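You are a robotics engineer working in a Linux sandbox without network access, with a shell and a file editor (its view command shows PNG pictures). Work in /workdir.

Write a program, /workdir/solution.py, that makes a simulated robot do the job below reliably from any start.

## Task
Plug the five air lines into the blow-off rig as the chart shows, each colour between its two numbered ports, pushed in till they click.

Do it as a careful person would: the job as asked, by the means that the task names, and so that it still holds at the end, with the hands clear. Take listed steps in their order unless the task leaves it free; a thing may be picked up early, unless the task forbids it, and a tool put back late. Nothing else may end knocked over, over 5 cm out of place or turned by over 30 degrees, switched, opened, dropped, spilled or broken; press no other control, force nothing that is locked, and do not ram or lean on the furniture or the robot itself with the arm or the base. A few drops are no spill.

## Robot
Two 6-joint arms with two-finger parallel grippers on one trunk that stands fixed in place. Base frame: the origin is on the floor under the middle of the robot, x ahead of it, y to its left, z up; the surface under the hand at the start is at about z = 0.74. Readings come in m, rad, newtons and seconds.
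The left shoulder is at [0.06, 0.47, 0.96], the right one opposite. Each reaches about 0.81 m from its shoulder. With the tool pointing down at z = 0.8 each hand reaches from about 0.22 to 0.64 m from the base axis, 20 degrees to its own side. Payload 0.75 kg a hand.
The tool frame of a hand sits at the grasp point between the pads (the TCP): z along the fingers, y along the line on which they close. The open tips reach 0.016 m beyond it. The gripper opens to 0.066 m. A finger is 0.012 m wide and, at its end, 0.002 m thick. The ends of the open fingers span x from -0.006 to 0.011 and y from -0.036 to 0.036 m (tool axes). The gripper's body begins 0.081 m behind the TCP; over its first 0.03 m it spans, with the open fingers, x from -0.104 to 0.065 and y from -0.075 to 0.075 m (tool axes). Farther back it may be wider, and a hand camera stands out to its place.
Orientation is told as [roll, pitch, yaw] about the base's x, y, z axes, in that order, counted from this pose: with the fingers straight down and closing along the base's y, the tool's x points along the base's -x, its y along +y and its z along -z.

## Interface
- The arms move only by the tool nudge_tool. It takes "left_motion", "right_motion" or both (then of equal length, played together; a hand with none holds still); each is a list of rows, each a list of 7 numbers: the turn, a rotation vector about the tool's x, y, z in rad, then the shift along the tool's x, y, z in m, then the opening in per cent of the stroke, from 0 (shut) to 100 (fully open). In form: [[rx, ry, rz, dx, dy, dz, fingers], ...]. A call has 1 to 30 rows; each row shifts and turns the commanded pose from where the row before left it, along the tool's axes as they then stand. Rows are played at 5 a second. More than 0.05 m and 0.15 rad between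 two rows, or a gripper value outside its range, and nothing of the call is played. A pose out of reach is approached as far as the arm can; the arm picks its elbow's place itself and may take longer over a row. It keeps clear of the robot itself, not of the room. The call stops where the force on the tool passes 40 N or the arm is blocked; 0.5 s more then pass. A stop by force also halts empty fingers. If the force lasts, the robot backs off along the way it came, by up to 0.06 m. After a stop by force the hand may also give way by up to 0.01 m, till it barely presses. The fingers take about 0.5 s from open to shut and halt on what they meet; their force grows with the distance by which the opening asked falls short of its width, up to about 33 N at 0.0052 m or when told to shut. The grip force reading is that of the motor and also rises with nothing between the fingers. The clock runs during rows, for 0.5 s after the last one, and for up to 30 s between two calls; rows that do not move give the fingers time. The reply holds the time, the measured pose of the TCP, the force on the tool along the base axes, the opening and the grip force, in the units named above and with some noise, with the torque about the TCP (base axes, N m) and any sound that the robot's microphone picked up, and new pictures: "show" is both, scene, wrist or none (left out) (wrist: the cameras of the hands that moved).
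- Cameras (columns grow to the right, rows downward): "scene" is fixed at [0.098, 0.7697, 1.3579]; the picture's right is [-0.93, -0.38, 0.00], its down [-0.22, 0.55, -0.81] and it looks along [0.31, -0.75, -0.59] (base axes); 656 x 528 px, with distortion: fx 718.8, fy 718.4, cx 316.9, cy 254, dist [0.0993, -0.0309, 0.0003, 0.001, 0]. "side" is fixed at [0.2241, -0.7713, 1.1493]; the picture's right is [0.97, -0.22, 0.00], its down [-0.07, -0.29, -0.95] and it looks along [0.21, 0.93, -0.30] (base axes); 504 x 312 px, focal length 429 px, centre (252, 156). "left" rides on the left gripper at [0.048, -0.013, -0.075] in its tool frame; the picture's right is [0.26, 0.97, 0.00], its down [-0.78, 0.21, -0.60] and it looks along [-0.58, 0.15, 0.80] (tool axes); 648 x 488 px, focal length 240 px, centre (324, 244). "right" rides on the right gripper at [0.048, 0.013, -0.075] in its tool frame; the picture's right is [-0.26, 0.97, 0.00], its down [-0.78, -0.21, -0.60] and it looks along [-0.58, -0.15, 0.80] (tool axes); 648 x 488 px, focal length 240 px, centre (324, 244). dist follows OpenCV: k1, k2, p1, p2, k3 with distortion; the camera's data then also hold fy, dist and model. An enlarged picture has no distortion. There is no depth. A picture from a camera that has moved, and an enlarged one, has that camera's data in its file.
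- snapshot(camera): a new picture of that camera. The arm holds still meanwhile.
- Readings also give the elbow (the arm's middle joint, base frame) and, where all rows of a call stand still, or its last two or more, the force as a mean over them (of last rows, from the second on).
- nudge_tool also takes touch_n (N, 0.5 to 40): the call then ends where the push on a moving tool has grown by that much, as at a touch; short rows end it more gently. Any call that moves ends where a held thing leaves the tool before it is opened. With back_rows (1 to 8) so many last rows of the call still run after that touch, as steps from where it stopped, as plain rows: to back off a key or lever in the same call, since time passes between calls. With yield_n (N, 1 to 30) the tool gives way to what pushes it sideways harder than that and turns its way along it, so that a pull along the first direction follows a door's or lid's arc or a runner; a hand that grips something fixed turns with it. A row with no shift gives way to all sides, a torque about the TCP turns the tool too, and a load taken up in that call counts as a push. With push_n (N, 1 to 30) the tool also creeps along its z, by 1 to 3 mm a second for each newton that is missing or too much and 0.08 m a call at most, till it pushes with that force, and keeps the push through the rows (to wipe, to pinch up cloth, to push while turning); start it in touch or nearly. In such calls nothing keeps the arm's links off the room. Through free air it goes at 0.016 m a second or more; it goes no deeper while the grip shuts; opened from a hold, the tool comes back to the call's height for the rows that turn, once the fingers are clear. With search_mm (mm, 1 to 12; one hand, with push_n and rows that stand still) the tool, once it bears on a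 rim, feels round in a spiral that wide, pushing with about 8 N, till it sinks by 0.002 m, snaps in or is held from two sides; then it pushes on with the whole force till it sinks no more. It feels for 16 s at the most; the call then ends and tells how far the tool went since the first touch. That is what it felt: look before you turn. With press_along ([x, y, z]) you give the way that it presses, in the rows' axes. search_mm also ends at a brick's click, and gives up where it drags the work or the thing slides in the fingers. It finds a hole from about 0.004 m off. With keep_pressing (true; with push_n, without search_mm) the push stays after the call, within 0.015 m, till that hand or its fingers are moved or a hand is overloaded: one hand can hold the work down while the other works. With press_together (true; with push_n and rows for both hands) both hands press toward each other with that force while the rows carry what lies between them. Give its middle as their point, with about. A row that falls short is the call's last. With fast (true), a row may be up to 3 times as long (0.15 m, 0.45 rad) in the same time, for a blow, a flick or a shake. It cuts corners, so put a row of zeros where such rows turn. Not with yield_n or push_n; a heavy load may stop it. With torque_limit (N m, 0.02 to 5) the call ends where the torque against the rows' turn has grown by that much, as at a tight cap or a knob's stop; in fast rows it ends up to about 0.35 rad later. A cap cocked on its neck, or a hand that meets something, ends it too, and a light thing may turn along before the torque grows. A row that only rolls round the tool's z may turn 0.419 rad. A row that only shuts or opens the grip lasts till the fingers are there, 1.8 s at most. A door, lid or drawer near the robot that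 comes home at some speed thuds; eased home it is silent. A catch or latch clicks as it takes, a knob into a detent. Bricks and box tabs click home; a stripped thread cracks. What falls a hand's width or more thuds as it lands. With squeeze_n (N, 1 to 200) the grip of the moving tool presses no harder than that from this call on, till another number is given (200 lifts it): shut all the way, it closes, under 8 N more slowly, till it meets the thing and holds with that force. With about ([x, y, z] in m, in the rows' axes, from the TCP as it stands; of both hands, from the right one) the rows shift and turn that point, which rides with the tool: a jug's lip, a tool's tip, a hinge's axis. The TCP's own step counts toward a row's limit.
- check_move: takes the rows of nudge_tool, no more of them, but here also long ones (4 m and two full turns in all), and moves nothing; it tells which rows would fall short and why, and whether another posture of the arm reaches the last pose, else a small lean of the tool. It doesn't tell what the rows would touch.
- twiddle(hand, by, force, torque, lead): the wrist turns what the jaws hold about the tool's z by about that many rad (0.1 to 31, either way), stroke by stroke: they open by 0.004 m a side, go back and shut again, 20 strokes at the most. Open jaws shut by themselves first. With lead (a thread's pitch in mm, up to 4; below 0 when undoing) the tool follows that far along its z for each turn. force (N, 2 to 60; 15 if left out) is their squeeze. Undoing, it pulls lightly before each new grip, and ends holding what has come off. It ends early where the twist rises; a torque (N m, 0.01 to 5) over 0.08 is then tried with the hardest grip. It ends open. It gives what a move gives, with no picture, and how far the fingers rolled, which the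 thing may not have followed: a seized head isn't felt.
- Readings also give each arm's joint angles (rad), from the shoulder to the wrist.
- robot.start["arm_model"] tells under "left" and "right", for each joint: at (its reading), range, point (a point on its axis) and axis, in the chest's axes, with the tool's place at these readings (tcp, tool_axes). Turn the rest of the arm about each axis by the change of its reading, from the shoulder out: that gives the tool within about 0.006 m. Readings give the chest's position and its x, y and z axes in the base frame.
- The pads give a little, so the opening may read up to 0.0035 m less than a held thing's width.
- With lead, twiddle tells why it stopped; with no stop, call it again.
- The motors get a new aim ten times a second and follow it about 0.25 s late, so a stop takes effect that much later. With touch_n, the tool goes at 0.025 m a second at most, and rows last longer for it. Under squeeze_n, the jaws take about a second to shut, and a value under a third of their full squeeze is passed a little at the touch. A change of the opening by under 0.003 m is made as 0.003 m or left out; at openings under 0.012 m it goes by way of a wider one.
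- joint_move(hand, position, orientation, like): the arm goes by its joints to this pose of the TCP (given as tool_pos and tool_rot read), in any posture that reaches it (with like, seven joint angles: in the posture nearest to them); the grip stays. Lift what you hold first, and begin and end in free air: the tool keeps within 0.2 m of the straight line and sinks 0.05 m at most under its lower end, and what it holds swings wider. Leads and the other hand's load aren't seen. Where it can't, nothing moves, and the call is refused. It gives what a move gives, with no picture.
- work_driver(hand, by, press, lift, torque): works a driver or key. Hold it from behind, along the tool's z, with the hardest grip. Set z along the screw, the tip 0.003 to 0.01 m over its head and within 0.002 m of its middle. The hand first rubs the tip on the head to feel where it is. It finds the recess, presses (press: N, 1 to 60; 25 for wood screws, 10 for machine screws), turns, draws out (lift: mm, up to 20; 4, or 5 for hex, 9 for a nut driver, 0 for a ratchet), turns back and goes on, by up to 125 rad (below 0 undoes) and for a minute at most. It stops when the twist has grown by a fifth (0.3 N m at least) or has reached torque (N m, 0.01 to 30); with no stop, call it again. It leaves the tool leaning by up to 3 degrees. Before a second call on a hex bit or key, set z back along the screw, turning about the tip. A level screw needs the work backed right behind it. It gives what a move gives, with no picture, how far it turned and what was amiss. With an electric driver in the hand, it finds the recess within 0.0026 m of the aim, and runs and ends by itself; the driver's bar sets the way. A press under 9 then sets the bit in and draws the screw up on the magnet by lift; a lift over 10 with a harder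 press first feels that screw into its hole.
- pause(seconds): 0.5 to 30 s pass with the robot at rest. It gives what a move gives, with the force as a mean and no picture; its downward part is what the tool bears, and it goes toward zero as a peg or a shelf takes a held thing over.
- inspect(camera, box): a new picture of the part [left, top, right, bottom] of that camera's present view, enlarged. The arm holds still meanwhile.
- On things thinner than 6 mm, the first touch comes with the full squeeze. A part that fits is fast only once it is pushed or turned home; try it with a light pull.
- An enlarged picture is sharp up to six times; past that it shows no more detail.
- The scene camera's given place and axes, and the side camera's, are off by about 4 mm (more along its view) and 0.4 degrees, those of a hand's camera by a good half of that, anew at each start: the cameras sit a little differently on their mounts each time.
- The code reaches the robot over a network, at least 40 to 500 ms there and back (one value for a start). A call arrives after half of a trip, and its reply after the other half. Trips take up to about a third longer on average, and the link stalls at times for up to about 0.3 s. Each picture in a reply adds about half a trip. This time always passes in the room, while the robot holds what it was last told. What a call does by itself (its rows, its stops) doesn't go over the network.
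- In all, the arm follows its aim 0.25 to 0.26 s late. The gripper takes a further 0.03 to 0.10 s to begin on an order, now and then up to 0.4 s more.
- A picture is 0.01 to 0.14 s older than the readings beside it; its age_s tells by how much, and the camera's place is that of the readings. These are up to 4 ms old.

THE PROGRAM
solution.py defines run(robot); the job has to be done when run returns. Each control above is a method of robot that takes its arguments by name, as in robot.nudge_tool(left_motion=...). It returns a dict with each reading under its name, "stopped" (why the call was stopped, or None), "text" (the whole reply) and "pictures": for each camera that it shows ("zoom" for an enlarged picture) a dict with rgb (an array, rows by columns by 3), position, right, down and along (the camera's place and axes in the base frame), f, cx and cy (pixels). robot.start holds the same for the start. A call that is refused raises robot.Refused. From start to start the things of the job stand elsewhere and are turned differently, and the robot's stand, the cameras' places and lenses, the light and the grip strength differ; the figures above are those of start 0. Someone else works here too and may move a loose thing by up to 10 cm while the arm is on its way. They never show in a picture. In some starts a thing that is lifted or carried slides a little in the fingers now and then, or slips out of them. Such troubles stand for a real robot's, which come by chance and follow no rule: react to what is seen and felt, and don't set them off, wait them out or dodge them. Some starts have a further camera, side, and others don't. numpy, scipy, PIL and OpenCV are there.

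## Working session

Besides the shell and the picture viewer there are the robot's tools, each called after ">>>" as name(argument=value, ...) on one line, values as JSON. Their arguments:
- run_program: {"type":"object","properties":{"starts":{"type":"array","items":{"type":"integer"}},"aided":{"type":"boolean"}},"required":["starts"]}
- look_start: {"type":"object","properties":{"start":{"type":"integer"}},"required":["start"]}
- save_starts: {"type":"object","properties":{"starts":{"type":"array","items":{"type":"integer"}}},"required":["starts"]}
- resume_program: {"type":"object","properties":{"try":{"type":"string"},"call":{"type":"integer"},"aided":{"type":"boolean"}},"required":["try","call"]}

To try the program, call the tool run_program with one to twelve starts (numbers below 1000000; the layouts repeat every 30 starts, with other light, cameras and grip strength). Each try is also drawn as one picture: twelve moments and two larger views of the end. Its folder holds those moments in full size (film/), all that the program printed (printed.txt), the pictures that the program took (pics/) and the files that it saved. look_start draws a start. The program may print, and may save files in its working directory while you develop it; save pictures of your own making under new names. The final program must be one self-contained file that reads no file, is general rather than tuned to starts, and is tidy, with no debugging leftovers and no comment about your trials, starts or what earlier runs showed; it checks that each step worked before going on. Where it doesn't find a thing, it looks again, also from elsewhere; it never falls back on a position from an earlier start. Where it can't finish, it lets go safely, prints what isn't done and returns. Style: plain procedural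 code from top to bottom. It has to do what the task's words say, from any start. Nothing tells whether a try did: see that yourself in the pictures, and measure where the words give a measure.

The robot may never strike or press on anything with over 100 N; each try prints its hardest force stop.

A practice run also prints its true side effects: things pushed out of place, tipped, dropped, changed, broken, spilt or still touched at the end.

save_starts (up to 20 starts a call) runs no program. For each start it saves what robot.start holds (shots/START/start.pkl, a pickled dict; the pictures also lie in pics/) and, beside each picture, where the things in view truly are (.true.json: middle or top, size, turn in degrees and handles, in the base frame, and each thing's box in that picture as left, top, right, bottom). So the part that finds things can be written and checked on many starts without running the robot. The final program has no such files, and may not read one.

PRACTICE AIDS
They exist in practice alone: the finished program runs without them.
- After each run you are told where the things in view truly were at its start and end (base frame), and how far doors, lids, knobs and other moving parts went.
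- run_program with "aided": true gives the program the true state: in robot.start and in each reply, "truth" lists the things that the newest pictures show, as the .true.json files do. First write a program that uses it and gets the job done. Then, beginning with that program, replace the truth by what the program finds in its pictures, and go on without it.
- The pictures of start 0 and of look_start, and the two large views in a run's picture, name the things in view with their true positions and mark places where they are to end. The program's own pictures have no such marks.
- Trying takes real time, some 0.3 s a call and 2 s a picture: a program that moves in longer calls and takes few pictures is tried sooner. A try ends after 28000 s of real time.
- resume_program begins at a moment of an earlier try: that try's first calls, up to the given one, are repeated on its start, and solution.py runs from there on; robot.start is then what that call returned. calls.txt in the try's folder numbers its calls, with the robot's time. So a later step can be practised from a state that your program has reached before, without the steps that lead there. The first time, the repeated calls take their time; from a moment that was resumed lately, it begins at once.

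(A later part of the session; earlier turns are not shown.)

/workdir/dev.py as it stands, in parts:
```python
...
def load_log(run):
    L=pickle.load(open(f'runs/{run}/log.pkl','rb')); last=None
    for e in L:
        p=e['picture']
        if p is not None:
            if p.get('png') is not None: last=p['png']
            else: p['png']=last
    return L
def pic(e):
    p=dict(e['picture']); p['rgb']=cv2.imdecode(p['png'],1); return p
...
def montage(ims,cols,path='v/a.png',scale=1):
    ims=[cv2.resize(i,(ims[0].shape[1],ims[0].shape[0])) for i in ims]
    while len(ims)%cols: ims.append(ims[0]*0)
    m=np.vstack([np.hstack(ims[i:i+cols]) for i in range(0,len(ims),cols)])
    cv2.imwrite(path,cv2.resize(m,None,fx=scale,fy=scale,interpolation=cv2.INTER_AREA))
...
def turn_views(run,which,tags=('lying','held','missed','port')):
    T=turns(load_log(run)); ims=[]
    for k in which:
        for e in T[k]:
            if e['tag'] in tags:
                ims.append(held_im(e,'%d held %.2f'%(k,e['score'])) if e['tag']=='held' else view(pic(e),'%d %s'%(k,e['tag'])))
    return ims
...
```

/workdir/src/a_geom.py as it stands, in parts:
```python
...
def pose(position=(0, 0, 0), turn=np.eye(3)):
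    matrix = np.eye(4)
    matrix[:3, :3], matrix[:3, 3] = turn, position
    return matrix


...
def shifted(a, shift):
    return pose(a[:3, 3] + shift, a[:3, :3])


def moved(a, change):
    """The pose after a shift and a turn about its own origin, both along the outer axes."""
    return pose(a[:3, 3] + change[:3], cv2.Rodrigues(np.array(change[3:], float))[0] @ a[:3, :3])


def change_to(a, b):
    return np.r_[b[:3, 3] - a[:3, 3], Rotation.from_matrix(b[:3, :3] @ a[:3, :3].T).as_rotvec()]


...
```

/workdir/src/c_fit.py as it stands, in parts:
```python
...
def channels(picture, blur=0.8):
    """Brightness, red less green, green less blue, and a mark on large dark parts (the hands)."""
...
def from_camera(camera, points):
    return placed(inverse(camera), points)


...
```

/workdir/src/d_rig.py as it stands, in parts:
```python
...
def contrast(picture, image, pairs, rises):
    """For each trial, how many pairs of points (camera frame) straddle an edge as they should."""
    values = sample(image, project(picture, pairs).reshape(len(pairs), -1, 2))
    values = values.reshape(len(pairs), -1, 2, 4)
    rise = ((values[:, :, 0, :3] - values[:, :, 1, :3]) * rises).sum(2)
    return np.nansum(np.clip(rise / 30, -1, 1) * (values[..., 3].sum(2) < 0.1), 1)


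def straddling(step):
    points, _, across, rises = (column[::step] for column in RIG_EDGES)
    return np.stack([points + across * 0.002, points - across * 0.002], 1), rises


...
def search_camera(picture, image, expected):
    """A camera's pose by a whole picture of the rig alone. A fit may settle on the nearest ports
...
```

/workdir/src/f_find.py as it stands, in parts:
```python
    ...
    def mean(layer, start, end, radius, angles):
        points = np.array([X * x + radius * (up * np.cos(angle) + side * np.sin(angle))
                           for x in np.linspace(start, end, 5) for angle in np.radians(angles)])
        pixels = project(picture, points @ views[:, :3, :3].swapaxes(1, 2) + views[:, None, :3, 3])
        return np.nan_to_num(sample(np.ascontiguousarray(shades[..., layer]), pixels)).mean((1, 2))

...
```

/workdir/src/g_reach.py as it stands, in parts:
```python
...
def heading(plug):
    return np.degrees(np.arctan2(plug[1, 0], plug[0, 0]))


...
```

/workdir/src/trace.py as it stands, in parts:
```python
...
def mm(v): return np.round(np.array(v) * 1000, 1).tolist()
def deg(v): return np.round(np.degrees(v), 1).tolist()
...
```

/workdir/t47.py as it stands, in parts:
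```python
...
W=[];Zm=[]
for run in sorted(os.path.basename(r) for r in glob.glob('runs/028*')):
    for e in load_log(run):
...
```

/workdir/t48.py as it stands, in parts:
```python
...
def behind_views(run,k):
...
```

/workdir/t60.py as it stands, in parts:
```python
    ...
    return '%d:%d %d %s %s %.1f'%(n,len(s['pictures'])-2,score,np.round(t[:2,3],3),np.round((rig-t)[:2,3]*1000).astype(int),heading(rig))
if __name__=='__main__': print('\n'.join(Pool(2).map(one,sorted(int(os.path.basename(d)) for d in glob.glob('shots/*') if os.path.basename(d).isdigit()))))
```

View /workdir/v/a.png

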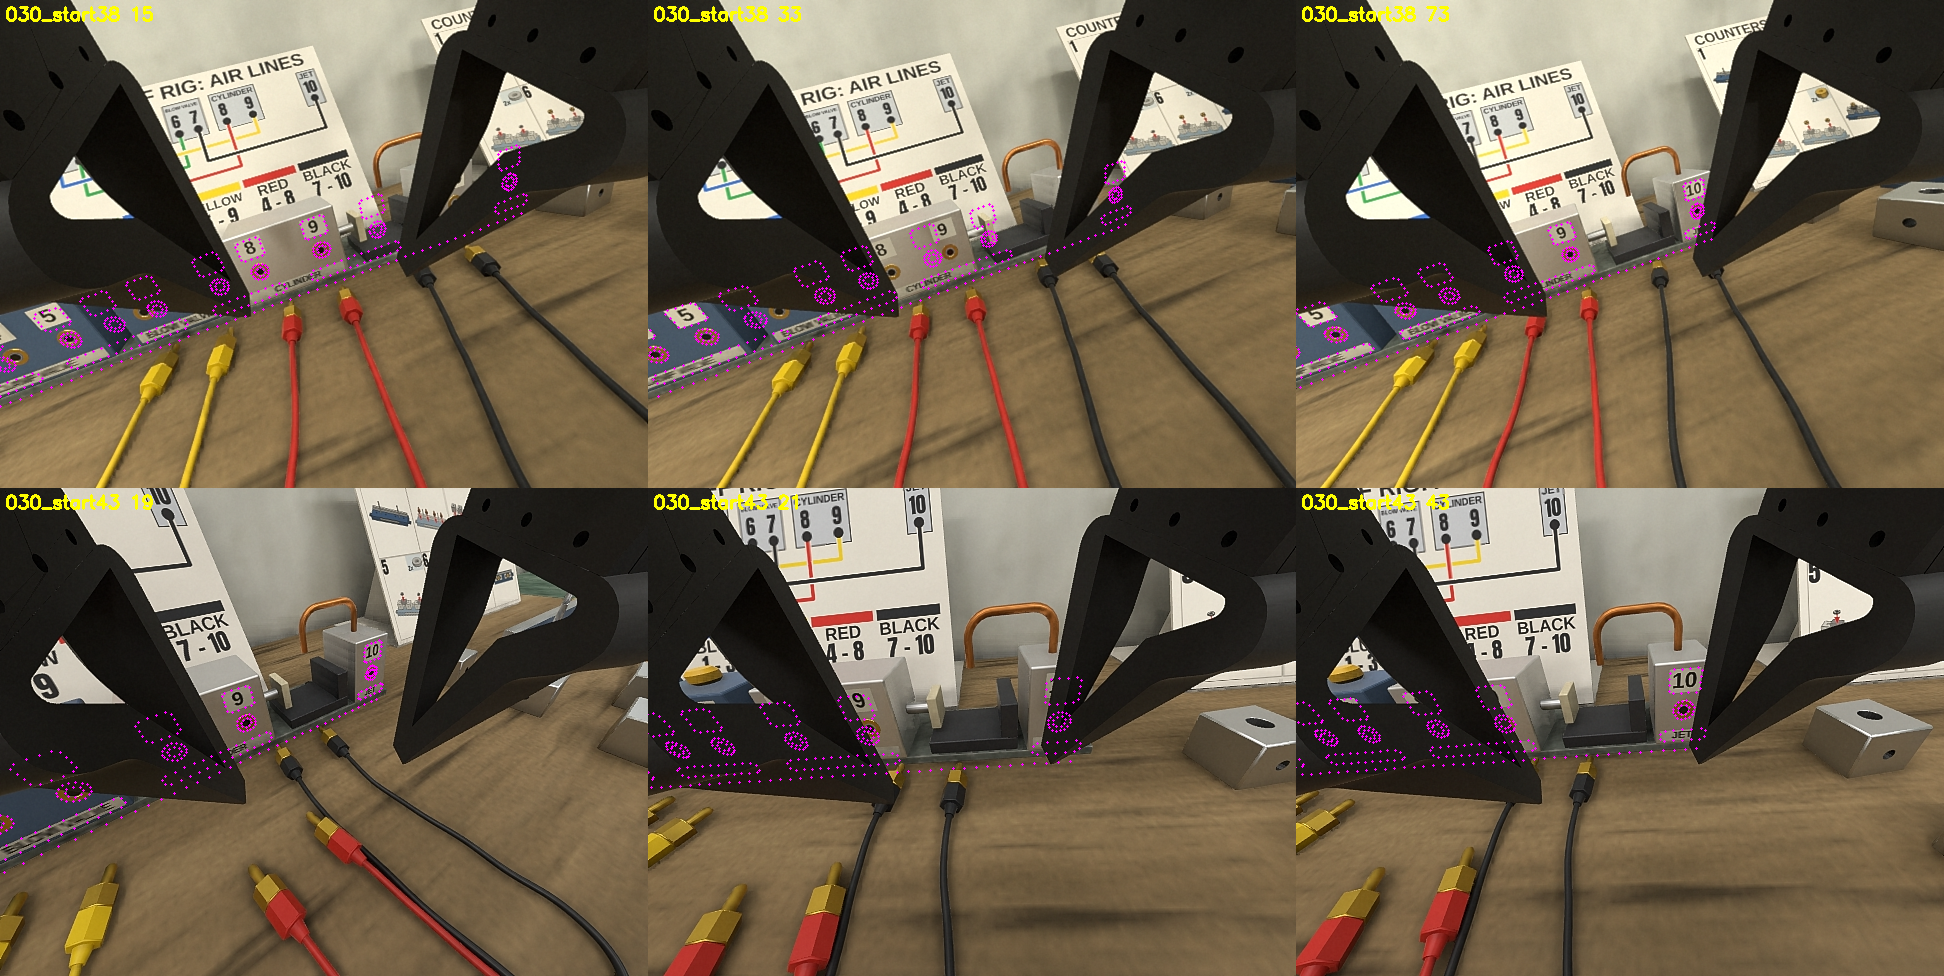

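```bash
cd /workdir && nproc; cat > t62.py <<'E'
from dev import *
import glob,os
for r in sorted(glob.glob('runs/02[48]*')+glob.glob('runs/030*')):
    run=os.path.basename(r); L=load_log(run)
    rig=[e for e in L if e['tag']=='base'][-1]['rig']
    out=[]
    for hand in('left','right'):
        a=[e for e in L if e['tag']=='rig' and e['arm']['hand']==hand][-1]['arm']
        out.append(mm(a['errors'][:3]))
    first=[(int(e['count']),round(e['share'],2)) for h in ('left','right') for e in [e for e in L if e['tag']=='rig' and e['arm']['hand']==h][:4]]
    print(run,mm(rig[:2,3]),round(heading(rig),1),out,' '.join('%d/%.2f'%f for f in first))
E
python3 t62.py
```

```text
2
024_start15 [548.0, 112.0] 0.0 [[11.5, 5.2, -3.7], [6.9, 0.0, 4.1]] 172/0.91 121/0.82 251/0.90 178/0.88 184/0.86 263/0.83 84/0.76 24/0.77
024_start18 [496.0, -96.0] 0.0 [[13.3, -1.6, -6.1], [3.5, -3.9, 0.7]] 220/0.66 174/0.65 99/0.79 49/0.86 311/0.95 211/0.92 169/0.85 109/0.79
024_start21 [552.0, 4.0] 0.0 [[14.2, -3.1, -2.3], [5.8, -5.7, 0.7]] 233/0.75 188/0.92 191/0.87 137/0.85 286/0.93 269/0.85 89/0.83 52/0.81
024_start24 [540.0, -32.0] 0.0 [[-19.9, 4.4, 1.4], [-1.1, 8.0, -2.4]] 192/0.64 176/0.66 21/0.12 79/0.68 287/0.93 248/0.90 139/0.84 49/0.83
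024_start5 [496.0, 108.0] 0.0 [[1.3, 0.9, -2.8], [3.9, -1.2, 2.3]] 209/0.95 153/0.84 263/0.89 184/0.86 193/0.95 288/0.89 97/0.87 41/0.87
024_start6 [540.0, -44.0] 0.0 [[1.6, 0.1, -0.1], [-9.1, -2.2, 2.5]] 259/0.90 166/0.81 104/0.74 68/0.61 271/0.85 200/0.74 115/0.67 52/0.74
028_start1 [540.0, 16.0] 0.0 [[4.1, 9.7, -1.1], [4.3, 5.0, 2.2]] 244/0.90 192/0.85 216/0.80 118/0.81 215/0.91 246/0.83 76/0.84 53/0.80
028_start10 [540.0, -84.0] 0.0 [[-9.0, 7.2, -1.5], [13.3, 5.0, -0.2]] 323/0.94 243/0.93 118/0.87 63/0.77 209/0.68 182/0.89 20/0.11 103/0.81
028_start12 [496.0, 16.0] 0.0 [[12.5, 8.7, -2.3], [5.8, 8.2, 2.5]] 283/0.94 196/0.86 184/0.75 136/0.86 265/0.91 251/0.79 67/0.72 50/0.76
028_start19 [540.0, 108.0] 0.0 [[2.1, -2.8, -1.3], [0.3, 3.3, -2.9]] 211/0.80 119/0.69 222/0.78 168/0.83 196/0.89 241/0.87 82/0.79 41/0.85
028_start25 [496.0, -88.0] 0.0 [[12.3, 5.9, -1.6], [14.2, 2.6, -5.4]] 257/0.90 236/0.88 115/0.79 50/0.83 194/0.65 149/0.74 11/0.06 91/0.66
028_start4 [540.0, 12.0] 0.0 [[-0.6, 7.2, -0.5], [-2.3, 4.6, 1.8]] 290/0.96 211/0.92 240/0.86 127/0.86 285/0.94 311/0.88 89/0.87 58/0.81
028_start7 [540.0, 8.0] 0.0 [[2.0, -1.0, 1.0], [-0.4, -1.8, -1.2]] 213/0.83 169/0.83 164/0.72 142/0.82 192/0.82 276/0.88 80/0.87 56/0.84
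028_start9 [536.0, -44.0] 0.0 [[-11.5, 2.0, 4.4], [4.5, 0.3, -0.4]] 316/0.96 208/0.92 115/0.81 88/0.69 282/0.94 238/0.87 130/0.78 55/0.84
030_start30 [552.0, 56.0] 0.0 [[6.1, -0.6, -2.1], [13.9, -1.0, 3.4]] 226/0.91 163/0.78 233/0.82 131/0.86 156/0.78 230/0.73 62/0.54 44/0.72
030_start32 [540.0, 52.0] 0.0 [[1.5, -5.7, 0.5], [-2.3, -5.7, 0.0]] 251/0.94 203/0.89 272/0.88 142/0.90 236/0.94 237/0.89 81/0.86 67/0.93
030_start33 [544.0, 16.0] 0.0 [[7.3, 7.1, -0.5], [4.5, 6.0, 0.3]] 264/0.96 219/0.90 219/0.87 135/0.86 252/0.94 261/0.87 77/0.85 60/0.76
030_start38 [532.0, -16.0] 0.0 [[-5.3, -20.0, -1.9], [-3.3, -25.6, 0.5]] 239/0.87 186/0.86 146/0.77 138/0.82 146/0.48 120/0.36 126/0.50 151/0.51
030_start41 [540.0, 12.0] 0.0 [[-4.5, 4.8, 1.4], [-1.5, 1.8, 2.1]] 287/0.90 168/0.85 188/0.83 111/0.78 251/0.92 271/0.86 79/0.85 55/0.83
030_start43 [540.0, -28.0] 0.0 [[0.4, 14.1, -0.0], [-8.8, 8.7, -1.5]] 303/0.96 227/0.92 161/0.84 84/0.74 301/0.94 257/0.91 140/0.86 5/0.15
030_start44 [536.0, 12.0] 0.0 [[2.3, 2.5, -1.2], [3.3, 1.6, 2.5]] 279/0.91 143/0.81 170/0.78 111/0.76 226/0.91 241/0.84 80/0.84 59/0.79
030_start46 [532.0, 12.0] 0.0 [[-15.1, 4.5, 0.2], [-3.6, 3.6, 2.3]] 269/0.93 183/0.87 220/0.84 127/0.81 251/0.93 264/0.85 79/0.80 56/0.64
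030_start47 [548.0, -32.0] 0.0 [[9.0, 10.8, -0.7], [11.8, 13.6, 0.1]] 284/0.94 195/0.86 148/0.82 81/0.71 268/0.95 229/0.91 133/0.83 48/0.88
030_start50 [536.0, 8.0] 0.0 [[-2.3, -0.9, -0.8], [-10.4, -0.7, 2.0]] 273/0.93 174/0.85 226/0.86 121/0.84 273/0.94 269/0.89 96/0.88 61/0.86
030_start52 [540.0, 52.0] 0.0 [[0.0, -8.2, 0.6], [4.6, -7.6, 1.5]] 239/0.95 195/0.88 246/0.86 151/0.92 207/0.94 274/0.87 101/0.85 51/0.76
030_start53 [540.0, 4.0] -1.5 [[19.4, 8.6, 1.2], [-16.9, 7.6, 1.4]] 284/0.93 198/0.89 218/0.83 119/0.84 239/0.89 233/0.81 65/0.75 56/0.81
```

```bash
cd /workdir && cat ed.py; cat > t63.py <<'E'
from dev import *
import glob,os,sys,time
from multiprocessing import Pool
old_turns=S.likely_turns
def new_turns(picture,camera):
    pairs, rises = straddling(2)
    angles = np.mgrid[-10:10.1:0.7, -10:10.1:0.7, -9:9.1:1.5].reshape(3, -1).T
    turns = Rotation.from_rotvec(np.radians(angles)).as_matrix()
    image,poses=channels(picture, 1.5),[]
    for aside in (-0.02,0,0.02):
        cam=shifted(camera,aside*Y)
        scores = contrast(picture, image, from_camera(cam, pairs)[None] @ turns[:, None], rises)
        for _ in range(4):
            poses.append(cam @ pose(turn=turns[scores.argmax()]))
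            scores[np.linalg.norm(angles - angles[scores.argmax()], axis=1) < 3] = -np.inf
    return poses
def one(run):
    cv2.setNumThreads(1)
    L=load_log(run); out={}; rng=np.random.default_rng(int(run[9:]))
    for hand in('left','right'):
        es=[e for e in L if e['tag']=='rig' and e['arm']['hand']==hand]
        k=max(i for i,e in enumerate(L) if e['tag']=='fingers' and e['arm']['hand']==hand)
        low=[e for e in L[:k] if e['tag']=='rig' and e['arm']['hand']==hand][-4]
        highs=[e for e in es if e['camera'][2,3]>0.25 and abs(e['camera'][1,3]-e['arm']['base'][1,3])<0.15][:1]
        for name,e in [('low',low)]+[('high',h) for h in highs]:
            p=pic(e); true=e['camera']
            for k in range(2):
                ch=np.r_[rng.normal(0,1,3)*[0.011,0.017,0.007],np.radians(rng.normal(0,2.8,3))]
                for ver,f in (('old',old_turns),('new',new_turns)):
                    S.likely_turns=f; t=time.time()
                    c=search_camera(p,channels(p),moved(true,ch))
                    ok=np.linalg.norm(change_to(c,true)[:3])<0.008
                    out.setdefault((name,ver),[]).append((ok,time.time()-t))
                    if not ok: print(run,hand,name,ver,mm(ch[:3]),deg(ch[3:]),mm(change_to(c,true)[:3]),flush=True)
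    return out
if __name__=='__main__':
    R=Pool(2).map(one,sorted(os.path.basename(r) for r in glob.glob('runs/030*')+glob.glob('runs/028*')))
    for key in sorted({k for r in R for k in r}):
        v=np.array(sum((r.get(key,[]) for r in R),[])); print(key,int(v[:,0].sum()),len(v),v[:,1].mean())
E
OMP_NUM_THREADS=1 OPENBLAS_NUM_THREADS=1 timeout 560 python3 t63.py
```

```text
def sub(path,old,new):
    s=open(path).read(); assert s.count(old)==1,(path,old[:40],s.count(old)); open(path,'w').write(s.replace(old,new))
def between(path,a,b,new):
    s=open(path).read(); i=s.index(a); j=s.index(b,i); open(path,'w').write(s[:i]+new+s[j:])multiprocessing.pool.RemoteTraceback: 
"""
Traceback (most recent call last):
  File "/workdir/t63.py", line 23, in one
    low=[e for e in L[:k] if e['tag']=='rig' and e['arm']['hand']==hand][-4]
        ~~~~~~~~~~~~~~~~~~~~~~~~~~~~~~~~~~~~~~~~~~~~~~~~~~~~~~~~~~~~~~~~^^^^
IndexError: list index out of range
"""

The above exception was the direct cause of the following exception:

Traceback (most recent call last):
  File "/workdir/t63.py", line 37, in <module>
    R=Pool(2).map(one,sorted(os.path.basename(r) for r in glob.glob('runs/030*')+glob.glob('runs/028*')))
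IndexError: list index out of range
```

```bash
cd /workdir && awk '/^== [0-9]+ black 7/{f=1} /^== /{if($0!~/black 7/&&$0!~/check/)f=0} /== check/{f=1} f' runs/030_start32/say.txt | cut -c1-170 | head -120
```

```text
== 8 black 7 right plug 25 0 [-40.2, -195.9, -33.5] 1  cost 1.2 t 800.7 call 471
 lying [([2.1, -48.0, -0.1], [-0.8, -1.0, 0.7]), ([0.3, 0.3, 0.5], [-0.1, 1.7, -0.6])]
 over [-0.9, 0.8, 17.5]
 at grasp [-0.1, -0.3, -1.4] [0.0, 0.4, 0.2] [-9.6, -7.6, 4.4]
 width 0.0148 33.0
 held 0.54 [-1.8, 0.2, 1.3] [0.9, -2.5, -0.8] [] tip [-41.8, -195.2, 20.7] [1.3, 1.1]
 roll 32 1.07 [0.86, 0.95, 1.11, 0.05, 0.42, 0.95]
 held 0.39 [-0.1, -0.0, 0.4] [0.1, -0.5, -0.2] [(54, 0.41, [0.4, 0.4, 0.3])] tip [-19.0, 0.6, 1.9] [-0.1, 0.9]
 held 0.37 [-0.0, -0.0, 0.2] [0.0, -0.1, -0.1] [(42, 0.35, [0.1, 0.3, -0.1])] tip [-10.7, -0.9, -0.8] [-0.3, 0.9]
 held 0.28 [0.1, 0.0, -0.2] [-0.0, 0.4, 0.1] [(36, 0.32, [0.1, -0.1, -0.0])] tip [-3.6, -0.8, 0.5] [-0.2, 0.5]
   start [-3.6, -0.8, 0.5] [-0.2, 0.5] [-14.1, -14.6, 3.4] [0.19, -0.28, -0.02] [-1.8, 12.6, -11.4, 5.1, 8.6, -2.6]  []
   in [1.2, -0.1, 1.4] [-0.2, 0.5] [-14.9, -14.72, 3.39] [0.19, -0.25, 0.0] [-1.8, 13.5, -7.3, 6.0, 1.0, -3.2]  []
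   in [4.0, 0.5, -0.0] [-0.1, 0.4] [-15.98, -15.59, 4.05] [0.2, -0.33, -0.04] [-1.5, 10.8, -2.9, 0.4, -2.0, 2.5]  []
   feed [6.2, 0.6, 0.1] [-0.3, 0.0] [-18.64, -15.57, 5.08] [0.18, -0.25, -0.09] [-9.9, 1.5, 17.2, -2.6, -23.2, -0.3]  []
   feed [7.9, 0.6, 0.1] [-0.2, 0.6] [-14.35, -9.07, 4.39] [-0.13, 0.25, 0.05] [-20.8, -0.5, 15.6, 3.9, -16.4, -4.9]  []
   feed [9.7, 0.3, 0.1] [-0.1, 0.6] [-17.72, -8.35, 3.43] [0.11, 0.11, 0.2] [-28.4, -2.9, 16.3, -9.2, -14.5, 5.3]  []
   back [-5.0, 3.0, 14.1] [-0.2, 0.9] [-15.5, -15.0, 3.7] [0.13, -0.3, -0.09] [-1.9, 12.0, 12.7, 7.1, -3.1, -9.0]  []
   near [1.4, 1.1, 0.3] [0.0, 0.8] [-14.9, -13.3, 4.2] [-0.07, -0.01, 0.01] [-4.0, 10.4, 7.0, 4.4, -2.5, -4.0]  []
   push3 [7.9, 0.1, 0.4] [0.3, 0.7] [-18.98, -13.6, 3.69] [0.13, -0.22, -0.06] [-11.1, 5.2, 9.7, -5.0, -13.1, 4.6]  []
   push6 [9.1, -0.1, 0.6] [0.0, 0.8] [-22.23, -15.19, 3.37] [0.25, -0.12, -0.06] [-22.6, 4.8, 10.2, -0.5, -16.9, -6.3]  []
   push9 [9.5, 0.5, -0.0] [0.2, 0.6] [-21.39, -10.24, 5.0] [-0.06, 0.36, 0.14] [-31.8, 3.3, 11.2, -12.1, -23.0, 1.0]  []
   push12 [9.7, 0.6, 0.1] [0.2, 0.7] [-21.86, -7.62, 5.05] [-0.18, 0.5, 0.2] [-44.9, 3.2, 7.7, -14.9, -24.0, -0.9]  []
   push15 [10.0, 0.6, -0.0] [0.3, 0.7] [-29.81, -11.37, 5.03] [0.1, 0.3, 0.11] [-57.8, 3.0, 4.6, -19.1, -25.2, -0.5]  []
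   push18 [10.2, 0.7, -0.3] [0.3, 0.8] [-32.35, -10.51, 6.11] [-0.07, 0.38, 0.23] [-71.1, 1.9, 1.4, -22.3, -25.6, -2.1]  []
   push21 [10.6, 1.1, -0.1] [0.5, 1.0] [-26.17, -1.71, 4.58] [-0.27, 0.52, 0.25] [-84.3, -0.2, -1.8, -27.7, -24.8, 3.5]  []
   push24 [10.7, 1.3, -0.1] [0.6, 1.1] [-32.38, -3.43, 4.03] [0.02, 0.38, 0.12] [-99.7, -2.2, -2.6, -28.7, -26.5, 0.0]  []
   push27 [11.2, 1.6, 0.1] [0.7, 1.3] [-25.92, 6.61, 3.18] [-0.17, 0.67, 0.23] [-114.9, -4.4, -2.8, -32.8, -27.0, 0.8]  []
  STOP nudge_tool stopped in row 3 (right hand): the force on the tool passed its limit at 40 N (the readings are from after the stop); the commanded pose is now the me
   push30 [10.3, 1.4, 0.1] [0.9, 1.3] [-38.39, -1.4, 3.83] [-0.09, 0.03, 0.06] [0.0, 0.0, 0.0, 0.0, 0.0, 0.0] stopped in row 3 (right hand): the force on the tool passed 
NOCLICK 7
   back [-8.6, -0.3, 9.5] [-0.2, 0.2] [-12.1, -11.5, 4.5] [-0.25, 0.18, 0.06] [-1.2, 12.0, -9.5, 3.4, -1.1, -4.8]  []
   near [0.9, 0.4, 1.5] [-0.3, 0.5] [-14.2, -14.1, 3.7] [0.15, -0.23, -0.02] [-1.5, 12.0, -9.0, 6.8, 1.6, -9.0]  []
   push3 [9.8, -2.6, -0.0] [-0.3, 0.5] [-11.51, -9.87, 2.82] [-0.04, -0.03, 0.02] [-6.5, 8.3, -12.5, -6.3, 0.9, 4.6]  []
   push6 [10.1, 1.1, 2.2] [-0.1, 0.7] [-20.58, -17.43, 3.21] [0.27, -0.19, -0.03] [-12.4, 7.4, -13.4, -9.3, -3.0, 7.4]  []
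   push9 [10.6, 1.4, 0.3] [-0.2, 0.6] [-22.14, -15.17, 6.85] [-0.11, 0.34, 0.04] [-27.4, 8.5, -6.1, -6.9, -7.9, -0.9]  []
   push12 [10.8, 2.0, -0.5] [0.1, 0.6] [-29.46, -16.27, 6.67] [0.22, -0.25, 0.04] [-42.8, 4.2, 0.6, -12.0, -14.5, 1.7]  []
   push15 [11.1, 2.2, -1.1] [0.3, 0.8] [-6.59, 13.2, 4.63] [-0.2, 0.26, 0.22] [-58.9, -0.4, -1.4, -25.5, -7.3, 11.4]  []
   push18 [11.2, 1.6, -1.8] [0.4, 0.8] [-9.3, 14.92, 0.63] [0.21, -0.14, 0.13] [-76.5, -7.5, 0.3, -27.7, -9.6, 10.1]  []
   push21 [11.4, 0.7, -2.7] [0.5, 1.1] [-5.81, 21.83, -1.41] [0.0, 0.35, 0.19] [-93.2, -15.3, -6.2, -21.8, -4.1, 4.2]  []
   push24 [11.5, 0.7, -2.2] [0.7, 1.4] [-21.66, 9.91, -3.85] [0.47, -0.15, 0.2] [-107.6, -25.6, -8.9, -14.5, -7.4, -0.6]  []
   push27 [11.2, 1.0, -1.9] [1.0, 1.5] [-22.55, 11.84, -6.18] [0.39, -0.13, 0.11] [-121.2, -33.2, -15.1, -19.4, -6.2, 3.6]  []
  STOP nudge_tool stopped in row 3 (right hand): the arm was blocked (hand on something outside); the commanded pose is now the measured one
   push30 [10.5, 1.3, -1.3] [1.3, 1.5] [-24.95, 11.67, -6.94] [0.16, -0.11, -0.07] [0.0, 0.0, 0.0, 0.0, 0.0, 0.0] stopped in row 3 (right hand): the arm was blocked (hand
NOCLICK 7
   back [-7.6, 0.0, 8.9] [0.2, 0.5] [-15.2, -13.9, 3.2] [0.07, -0.21, -0.05] [-0.1, 12.0, -5.0, -4.1, -0.6, 7.1]  []
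   near [0.4, 1.3, 0.0] [0.1, 0.6] [-16.2, -14.5, 3.2] [0.14, -0.25, -0.11] [-2.9, 7.3, -1.2, -1.4, 0.8, 2.1]  []
   push4 [10.0, -0.8, 1.9] [0.1, 0.7] [-19.28, -14.31, 2.96] [0.12, -0.17, 0.0] [-12.7, 2.9, -3.2, -5.9, -6.4, 6.4]  []
   push8 [10.4, 0.8, 0.1] [0.2, 0.6] [-27.53, -17.78, 5.12] [0.28, -0.09, -0.07] [-25.7, 3.1, -1.1, -13.5, -11.9, 6.6]  []
   push12 [10.5, 1.2, -0.3] [0.2, 0.5] [-19.91, -6.88, 5.95] [-0.2, 0.35, 0.26] [-43.3, 0.9, -1.4, -19.9, -17.3, 3.6]  []
  STOP nudge_tool stopped in row 3 (right hand): the force on the tool passed its limit at 40 N (the readings are from after the stop); the commanded pose is now the me
   push16 [9.9, 2.0, -0.7] [0.5, 0.3] [-36.01, -17.29, 5.85] [-0.12, 0.01, 0.06] [0.0, 0.0, 0.0, 0.0, 0.0, 0.0] stopped in row 3 (right hand): the force on the tool passe
NOCLICK 7
   back [-9.1, -0.7, 6.4] [-0.1, 0.4] [-12.2, -11.9, 5.0] [-0.29, 0.25, 0.09] [-2.5, 12.0, -10.0, 6.3, 6.0, -6.6]  []
   near [2.5, -0.5, 1.1] [-0.3, 0.8] [-14.8, -13.7, 3.8] [0.16, -0.28, -0.03] [0.1, 9.2, 0.5, 3.6, 1.6, -3.3]  []
   push5 [9.8, -0.7, 1.3] [-0.2, 0.9] [-11.49, -6.81, 4.01] [-0.28, 0.24, 0.17] [-16.3, 8.9, -4.4, -6.0, -4.2, 3.2]  []
   push10 [10.0, -0.8, -0.2] [-0.2, 0.6] [-22.31, -11.65, 5.32] [0.01, 0.28, 0.09] [-31.8, 10.7, -7.7, -11.7, -14.8, 1.2]  []
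   push15 [10.5, 0.6, -0.7] [0.0, 0.5] [-31.56, -16.3, 5.97] [-0.31, 0.37, 0.29] [-48.3, 4.3, -3.6, -14.8, -30.0, 1.8]  []
  STOP nudge_tool stopped in row 3 (right hand): the force on the tool passed its limit at 40 N (the readings are from after the stop); the commanded pose is now the me
   push20 [9.9, 1.6, -1.2] [0.2, 0.4] [-36.04, -16.74, 5.61] [0.09, -0.15, 0.0] [0.0, 0.0, 0.0, 0.0, 0.0, 0.0] stopped in row 3 (right hand): the force on the tool passed
NOCLICK 7
 {10: [-39.2, -240.9, -41]}
== check
 port 1 0.52 13.6
 port 2 0.55 13.7
 port 3 0.46 13.6
 port 4 0.49 13.8
 port 5 0.54 13.8
 port 6 0.39 13.9
 port 7 0.38 9.5
   back [-10.0, 0.7, 5.2] [-0.3, -0.1] [-13.0, 11.9, 4.3] [0.2, 0.17, -0.06] [-1.5, 12.0, -4.1, 4.7, -9.9, 0.6]  []
   near [1.6, -0.0, -0.4] [-0.3, 0.3] [-17.0, 13.3, 3.4] [-0.13, -0.32, 0.03] [-1.7, 9.2, -2.4, 6.1, -3.2, 0.3]  []
   push3 [8.5, 0.6, -0.2] [-0.1, 0.3] [-15.58, 11.1, 1.93] [-0.14, -0.27, 0.02] [-6.7, 0.9, -3.7, -2.3, -3.1, 4.0]  []
   push6 [8.8, 0.7, 0.9] [0.0, 0.1] [-23.76, 15.45, 2.13] [-0.24, -0.15, 0.04] [-13.8, 1.7, -7.0, -3.7, -11.1, -1.3]  []
   push9 [8.9, 0.4, 0.5] [0.1, 0.1] [-23.19, 13.22, 3.74] [0.25, 0.34, -0.15] [-21.9, 3.9, -11.2, -3.1, -14.9, -5.3]  []
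   push12 [9.1, 0.1, -0.6] [-0.1, 0.0] [-29.57, 15.77, 3.82] [-0.21, 0.11, 0.05] [-29.3, 2.9, -14.8, -10.1, -17.4, 0.4]  []
   push15 [9.4, -0.1, -0.5] [-0.2, 0.0] [-26.5, 10.45, 3.84] [0.3, 0.65, -0.13] [-37.9, 0.7, -19.6, -15.2, -19.5, 3.4]  []
  STOP nudge_tool stopped in row 2 (left hand): the force on the tool passed its limit at 40 N (the readings are from after the stop); the commanded pose is now the mea
   push18 [9.3, -1.5, -1.2] [-0.3, -0.2] [9.7, -8.7, 0.3] [0.27, 0.33, -0.06] [0.0, 0.0, 0.0, 0.0, 0.0, 0.0] stopped in row 2 (left hand): the force on the tool passed it
NOCLICK 7
   back [-10.2, 1.7, 6.7] [0.1, -0.1] [-12.8, 13.0, 4.5] [0.36, 0.16, 0.08] [-2.1, 12.0, -7.3, 2.6, -10.0, -1.5]  []
   near [0.5, 0.0, -1.0] [0.0, 0.1] [-13.7, 13.6, 3.5] [0.03, -0.07, -0.02] [-1.2, 9.2, -6.7, 4.2, -1.9, -2.2]  []
   push3 [9.3, 1.1, 0.1] [0.1, 0.2] [-10.86, 8.36, 5.49] [0.25, 0.3, 0.12] [-9.0, 9.4, -4.5, -2.0, -1.3, -1.6]  []
   push6 [9.7, 0.0, -1.4] [0.4, -0.1] [-19.75, 13.93, 4.32] [0.27, 0.46, 0.1] [-15.9, 3.4, -1.0, -8.9, -9.6, -6.7]  []
   push9 [9.9, -0.2, -1.3] [0.1, 0.0] [-26.66, 17.21, 3.74] [-0.18, -0.14, -0.16] [-26.0, -1.6, -6.5, -9.3, -9.8, -5.9]  []
   push12 [10.0, -0.4, -1.5] [-0.1, -0.1] [-17.93, 3.67, 2.1] [0.25, 0.36, 0.06] [-35.4, -6.8, -9.9, -18.5, -11.4, -0.8]  []
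   push15 [10.1, 0.0, -1.5] [-0.0, -0.1] [-24.29, 6.97, 1.24] [-0.01, 0.42, 0.08] [-45.9, -11.4, -16.2, -22.1, -10.4, -5.3]  []
  STOP nudge_tool stopped in row 3 (left hand): the force on the tool passed its limit at 40 N (the readings are from after the stop); the commanded pose is now the mea
   push18 [13.6, 0.7, 1.7] [0.1, 0.2] [-33.69, 14.42, -1.43] [0.15, 0.25, 0.08] [0.0, 0.0, 0.0, 0.0, 0.0, 0.0] stopped in row 3 (left hand): the force on the tool passed 
 port 8 0.54 13.8
 port 9 0.46 14.1
 port 10 0.46 13.6
```

```bash
cd /workdir && sed -i "s/k=max(i for i,e in enumerate(L) if e\['tag'\]=='fingers' and e\['arm'\]\['hand'\]==hand)/k=max(i for i,e in enumerate(L) if e['tag']=='fingers' and e['arm']['hand']==hand)/; s/+glob.glob('runs\/028\*')//; s/for k in range(2):/for k in range(3):/" t63.py; (OMP_NUM_THREADS=1 OPENBLAS_NUM_THREADS=1 timeout 570 python3 t63.py)
```

```text
030_start30 right high old [-9.3, -37.2, 2.8] [-3.0, 1.1, -3.9] [-13.0, 55.1, 38.2]
030_start30 right high new [-9.3, -37.2, 2.8] [-3.0, 1.1, -3.9] [0.3, 12.6, 7.6]
030_start41 right low old [-0.9, 25.0, -7.4] [0.4, 0.2, 0.2] [18.9, -46.4, 19.2]
030_start41 right low old [10.9, 9.7, -3.8] [-3.8, -1.6, -0.1] [1.2, -38.9, -0.0]
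030_start46 right low old [16.9, -35.1, -0.3] [-1.4, -1.9, -5.4] [-7.3, 40.8, -2.7]
030_start50 right low old [3.5, 35.6, 0.3] [-0.6, -1.8, -3.0] [20.5, -42.7, 26.3]
030_start50 right low old [-12.0, 48.7, -5.0] [-3.3, -0.7, 2.1] [19.9, -44.9, 21.4]
030_start53 right low old [16.6, 34.3, -15.9] [-1.4, -1.1, 2.4] [1.6, -40.4, -0.3]
030_start53 right low new [16.6, 34.3, -15.9] [-1.4, -1.1, 2.4] [1.6, -40.4, -0.3]
('high', 'new') 71 72 3.2968600458568997
('high', 'old') 71 72 1.574691226085027
('low', 'new') 71 72 3.5097399155298867
('low', 'old') 66 72 1.7184450063440535
```

```bash
cd /workdir && grep -B16 -A12 NOCLICK runs/030_start53/say.txt | cut -c1-130; echo; grep -n "TROUBLE" runs/030_start*/say.txt | cut -c1-150
```

```text
   in [-0.5, 0.3, -0.1] [-0.4, 0.2] [-15.5, -13.45, 3.97] [0.19, -0.19, -0.13] [0.8, 8.5, -8.8, 3.4, 1.4, -6.0]  []
   in [3.4, 0.8, -0.7] [-0.3, 0.2] [-16.62, -13.35, 3.52] [0.19, -0.17, -0.09] [-0.6, 6.6, -7.6, 2.2, 1.9, -4.4]  []
   feed [5.0, 0.6, -0.6] [-0.4, 0.0] [-16.35, -10.12, 3.01] [-0.11, 0.43, 0.14] [-9.5, -0.8, 1.0, 1.9, -9.7, -8.2]  []
   feed [5.9, 0.5, -0.7] [-0.2, 0.2] [-15.19, -5.71, 2.0] [-0.19, 0.45, 0.18] [-18.1, -4.8, -0.8, -7.1, -9.4, 1.6]  []
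   feed [7.3, 0.4, -0.1] [-0.2, 0.5] [-21.47, -9.02, 0.65] [0.19, -0.01, 0.08] [-27.8, -8.6, -2.0, -4.2, -7.7, -1.7]  []
   feed [8.2, 0.2, 0.3] [-0.2, 0.4] [-17.9, -3.31, 0.42] [-0.1, 0.46, 0.28] [-35.9, -10.7, 0.4, -7.2, -15.7, -1.5]  []
   back [-7.3, -1.4, 6.4] [-0.2, 0.3] [-14.9, -12.0, 3.1] [0.0, -0.14, 0.02] [0.4, 12.0, -2.9, 5.7, -2.7, -7.5]  []
   near [1.4, 0.4, 0.3] [-0.3, 0.4] [-14.2, -13.1, 4.8] [0.12, -0.2, -0.14] [0.1, 11.4, -2.0, 3.5, 1.2, -6.0]  []
   push3 [7.3, 0.7, -0.4] [-0.2, 0.3] [-5.55, -0.5, 2.86] [-0.23, 0.32, 0.21] [-10.7, 6.6, -6.5, -6.7, -1.9, 3.9]  []
   push6 [8.2, 0.4, -0.6] [-0.2, 0.2] [-12.58, -2.72, 1.93] [0.11, -0.21, -0.02] [-21.3, 2.5, -6.2, -13.4, -7.0, 6.2]  []
   push9 [8.4, -0.2, -0.6] [0.0, 0.2] [-23.91, -9.35, 1.55] [0.24, -0.15, -0.04] [-33.1, -0.3, -7.4, -5.2, -15.1, 0.7]  []
   push12 [8.7, 0.3, -0.1] [0.1, 0.3] [-22.08, -4.58, 3.08] [-0.2, 0.41, 0.35] [-43.0, -2.0, -13.4, -10.8, -15.0, 4.1]  []
   push15 [9.2, 0.8, 0.3] [0.2, 0.2] [-35.76, -12.7, 3.09] [0.16, -0.14, 0.03] [-53.7, -4.2, -12.7, -14.1, -21.9, 4.5]  []
   push18 [9.6, 1.0, 0.5] [0.3, 0.1] [-32.41, -6.19, 3.37] [0.03, 0.32, 0.22] [-65.1, -4.6, -12.7, -23.2, -27.7, 9.2]  []
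  STOP nudge_tool stopped in row 3 (right hand): the force on the tool passed its limit at 40 N (the readings are from after the s
   push21 [9.2, 0.5, -0.2] [0.5, 0.2] [-37.49, -9.57, 3.04] [0.18, -0.22, -0.12] [0.0, 0.0, 0.0, 0.0, 0.0, 0.0] stopped in row 3 (
NOCLICK 7
   back [-9.3, -1.4, 6.1] [-0.1, -0.0] [-12.9, -13.2, 3.4] [-0.3, 0.16, -0.01] [0.3, 12.0, -10.0, -2.8, -0.7, 1.3]  []
   near [2.0, -0.6, 0.2] [-0.3, 0.2] [-13.7, -13.9, 3.7] [0.11, -0.19, 0.03] [0.3, 8.0, -0.7, -1.6, 0.2, -1.8]  []
   push3 [9.1, -1.4, 0.5] [-0.2, 0.5] [-12.69, -10.42, 2.65] [0.29, -0.1, 0.01] [-10.2, 8.8, -5.8, 5.5, -0.1, -8.2]  []
   push6 [9.5, -0.8, 0.2] [-0.1, 0.3] [-20.6, -16.08, 3.4] [0.18, -0.2, 0.1] [-15.1, 9.7, -9.7, -6.1, -5.0, 0.3]  []
   push9 [9.6, 0.3, -1.5] [-0.2, 0.1] [-20.62, -13.02, 4.18] [-0.3, 0.36, 0.04] [-23.9, 4.1, -7.4, -10.4, -11.4, -1.5]  []
   push12 [9.9, 0.6, -1.5] [-0.1, 0.1] [-23.78, -11.6, 3.47] [-0.06, 0.12, 0.11] [-35.0, -2.2, -11.8, -16.1, -9.6, -1.8]  []
   push15 [10.6, 0.3, -1.0] [-0.0, 0.2] [-22.95, -7.5, -0.07] [0.19, -0.16, 0.15] [-46.4, -7.6, -15.9, -19.7, -8.9, -1.1]  []
   push18 [14.4, -1.2, 0.8] [0.0, 0.5] [-24.13, -6.31, -1.11] [0.04, 0.17, 0.19] [-52.0, -11.7, -16.1, -24.0, -8.7, 4.5]  ['heard:
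 {10: [-51.3, -241.2, -41]}
== 13 black 10 right plug 20 0 [-51.3, -241.2, -32.8] -41  cost 0.0 t 1268.3 call 611
 lying [([0.4, -1.4, -1.0], [-1.2, 3.0, 0.1])]
 over [-0.4, -0.0, 16.9]

runs/030_start30/say.txt:95:TROUBLE 3 the plug sits badly in the hand
runs/030_start30/say.txt:268:TROUBLE 12 the fingers missed the plug
runs/030_start47/say.txt:158:TROUBLE 5 the plug did not stay in its port
runs/030_start47/say.txt:274:TROUBLE 10 the port is out of reach as the plug sits
runs/030_start53/say.txt:169:TROUBLE 7 the fingers missed the plug
```

```bash
cd /workdir && sed -n 135,162p runs/030_start47/say.txt | cut -c1-150; echo; sed -n 262,278p runs/030_start47/say.txt | cut -c1-150; cat t48.py
```

```text
== 5 red 4 right plug 30 0 [-95.3, -103.0, -32.8] 12  cost 2.0 t 43.0 call 286
 lying [([11.3, -47.0, -0.3], [0.3, 0.6, 1.3]), ([0.4, -0.0, -0.5], [1.1, 0.1, 1.3])]
 over [-0.1, 0.3, 17.3]
 at grasp [-0.3, -0.4, -1.3] [0.1, -0.7, 0.4] [3.5, 3.5, 2.2]
 width 0.0149 32.8
 held 0.62 [-0.2, -0.1, 1.2] [-0.3, -0.9, -1.6] [] tip [-89.6, -100.4, 23.5] [14.9, 1.2]
 roll 32 1.65 [0.95, 1.04, 0.94, -0.26, 0.45, 1.39]
 held 0.37 [-0.4, -0.1, 0.7] [0.5, -0.1, 0.2] [(45, 0.57, [-0.1, 1.1, 0.4])] tip [-21.2, -1.6, -2.0] [-0.2, -0.2]
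 held 0.4 [0.0, 0.0, -0.0] [-0.1, -0.2, -0.0] [(38, 0.62, [0.1, 0.3, -0.5])] tip [-10.3, -0.3, 0.2] [-0.2, -0.1]
 held 0.26 [-1.1, -0.3, 1.4] [0.6, -4.0, -0.4] [(35, 0.54, [0.1, 0.1, 0.2])] tip [-2.2, -1.4, 1.9] [-2.3, 3.4]
   start [-2.2, -1.4, 1.9] [-2.3, 3.4] [-16.1, -23.1, 4.5] [0.25, -0.21, 0.03] [-2.0, 2.6, -1.2, 0.7, -5.3, 2.8]  []
   in [1.0, 0.5, -0.7] [-2.2, 3.3] [-17.34, -22.35, 3.41] [0.19, -0.19, 0.06] [-2.2, -2.9, 6.3, -3.7, -6.9, 7.2]  []
   in [4.0, 0.2, -0.6] [-2.3, 3.3] [-17.62, -22.87, 3.76] [0.22, -0.25, 0.04] [-2.8, -4.3, 7.9, -0.1, -7.6, 2.2]  []
   feed [5.7, -0.4, -0.4] [-2.2, 3.4] [-11.49, -11.71, 2.84] [-0.13, 0.0, -0.12] [-10.6, -7.6, 6.9, -5.8, -7.6, 7.8]  []
   feed [6.3, -0.2, -0.3] [-2.3, 3.2] [-21.19, -22.51, 1.89] [0.29, -0.07, 0.13] [-19.0, -12.0, 11.3, -11.2, -16.4, 8.4]  []
   feed [7.9, -0.3, -0.2] [-2.6, 3.4] [-6.18, 0.78, 0.62] [-0.2, 0.34, -0.02] [-27.3, -12.7, 3.6, -6.9, -6.5, -5.3]  []
   feed [8.4, -0.4, -0.3] [-2.2, 3.6] [-16.73, -10.91, 0.28] [0.11, 0.27, 0.11] [-35.0, -11.1, -5.8, -12.1, -2.2, 4.0]  []
   back [-9.2, 0.1, 6.4] [0.1, 0.3] [-20.0, -21.7, 2.6] [0.15, -0.21, -0.1] [-2.4, 12.0, -10.0, -0.7, 3.3, 0.8]  []
   near [0.8, -0.7, -0.6] [-0.0, 0.1] [-20.2, -22.8, 2.9] [0.17, -0.22, -0.05] [-1.7, 9.3, -6.7, -3.0, 1.5, 1.8]  []
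   push3 [17.6, -6.7, 0.2] [-0.6, 0.4] [-21.97, -22.65, 3.03] [0.2, -0.19, -0.11] [-0.3, -5.5, 19.9, -5.6, -14.0, 4.7]  []
   push6 [17.6, 0.9, 5.9] [-0.5, 1.2] [-15.4, -17.31, 2.93] [0.22, -0.21, -0.06] [0.1, 5.9, -2.5, -1.4, 0.0, 8.1]  []
   push9 [25.1, -6.2, -2.6] [-1.0, 1.3] [-3.5, -3.32, 4.59] [-0.07, 0.0, -0.01] [13.4, -12.8, 8.9, 1.6, 2.0, 13.2]  []
  STOP nudge_tool stopped in row 2 (right hand): the force on the tool passed its limit at 40 N (the readings are from after the stop); the commanded 
TROUBLE 5 the plug did not stay in its port
look again [('yellow', np.float64(0.73)), ('red', np.float64(0.7)), ('black', np.float64(0.65)), ('black', np.float64(0.62)), ('yellow', np.float64(0.
 {9: [-89.5, -32.4, -31], 4: [-37.1, 149.1, 29], 8: [-84.6, -143.8, -61], 7: [-61.1, -245.8, -8], 10: [-68.4, -292.8, -8]}
== 6 yellow 9 right plug 20 0 [-89.5, -32.4, -32.4] -31  cost 0.1 t 523.3 call 343
 lying [([-0.2, -0.3, -0.1], [2.2, -2.3, 1.2])]

   push3 [7.0, 0.8, -1.2] [0.5, -0.3] [-14.59, -7.74, 1.98] [0.03, -0.06, -0.02] [-16.4, -0.8, 0.4, -9.3, -9.7, 4.6]  []
   push6 [8.1, -0.0, -1.1] [0.6, -0.3] [-15.33, -5.21, 0.98] [0.1, -0.15, -0.04] [-25.1, -5.8, -2.7, -17.8, -11.8, 11.9]  []
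   push9 [9.3, -0.2, 0.6] [0.6, -0.4] [-25.18, -11.3, 0.69] [0.23, -0.19, -0.09] [-32.1, -9.0, -2.7, -22.0, -21.0, 12.8]  []
   push12 [10.2, -0.4, 1.1] [0.5, -0.3] [-27.92, -11.84, 2.09] [0.16, 0.05, 0.0] [-39.8, -6.0, -8.4, -25.0, -20.5, 12.0]  []
   push15 [14.3, -2.4, 2.5] [0.1, 0.0] [-28.08, -10.26, 2.99] [0.2, 0.22, 0.01] [-42.3, -2.7, -8.8, -23.2, -21.8, 7.9]  ['heard: snap']
 {10: [-73.3, -283.7, -60]}
== 10 black 10 right plug 15 0 [-73.3, -283.7, -32.4] -60  cost 0.1 t 815.5 call 555
 lying [([0.0, -1.0, -1.2], [0.0, -2.7, 1.6])]
 over [-0.3, 0.7, 17.3]
 at grasp [0.1, -0.7, 0.5] [0.2, 0.5, 0.1] [-12.0, -5.2, 3.7]
 width 0.0151 33.1
 held 0.58 [0.3, -0.3, -1.3] [1.0, -1.3, 1.6] [] tip [-72.8, -286.0, 22.9] [-49.8, 1.2]
TROUBLE 10 the port is out of reach as the plug sits
 {10: [-93.4, -255.7, -61]}
== 11 black 10 right plug 15 0 [-93.4, -255.7, -32.7] -61  cost 0.1 t 847.2 call 576
 lying [([-0.0, -1.4, -0.2], [-1.5, -0.3, -0.6])]
 over [0.4, 0.6, 16.7]
from dev import *
import sys
def behind_views(run,k):
    T=turns(load_log(run))[k]; ims=[]; bench=None
    port=int(T[0]['text'].split()[3])
    for i,e in enumerate(T):
        if e['tag']=='say' and e['text'].strip().startswith('back'):
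            r=T[i+1]; p=pic(r); arm=r['arm']; cam=r['camera']
            image, shades = channels(p), paints(tones(p) - arm["bench"])
            trials = np.array([pose([0, PORT_Y[port], 0], euler("yz", [-droop,yaw])) @ pose(X * (depth - PLUG_TIP)) for depth in np.arange(0.002, 0.0151, 0.001) for droop in (-4,0, 4, 8,12) for yaw in(-8,-4,0,4,8)])
            sc = likeness(p, shades, cam, trials, COLOUR[port])
            score, plug = best_fit(p, image, shades, cam, rolled(trials[np.argsort(-sc)[:9:3]]), COLOUR[port], spread_of(0.003, 0.001, 0.001, 0.15, 0.05, 0.05))
            t='%d: %.2f tip %s ax %s'%(k,score,mm(placed(plug,X*PLUG_TIP)-[0,PORT_Y[port],0]),deg(plug[1:3,0]))
            print(t); ims.append(held_im(dict(r,plug=plug),t))
    return ims
if __name__=='__main__':
    ims=[]
    for k in sys.argv[2:]: ims+=behind_views(sys.argv[1],int(k))
    montage(ims,3)
```

```bash
cd /workdir && cat > t64.py <<'E'
from dev import *
from t48 import behind_views
ims=turn_views('030_start47',[5],('held',))[1:]+behind_views('030_start47',5)
montage(ims,2)
E
python3 t64.py
```

```text
5: 0.05 tip [15.5, 1.4, -1.2] ax [4.8, -4.8]
```

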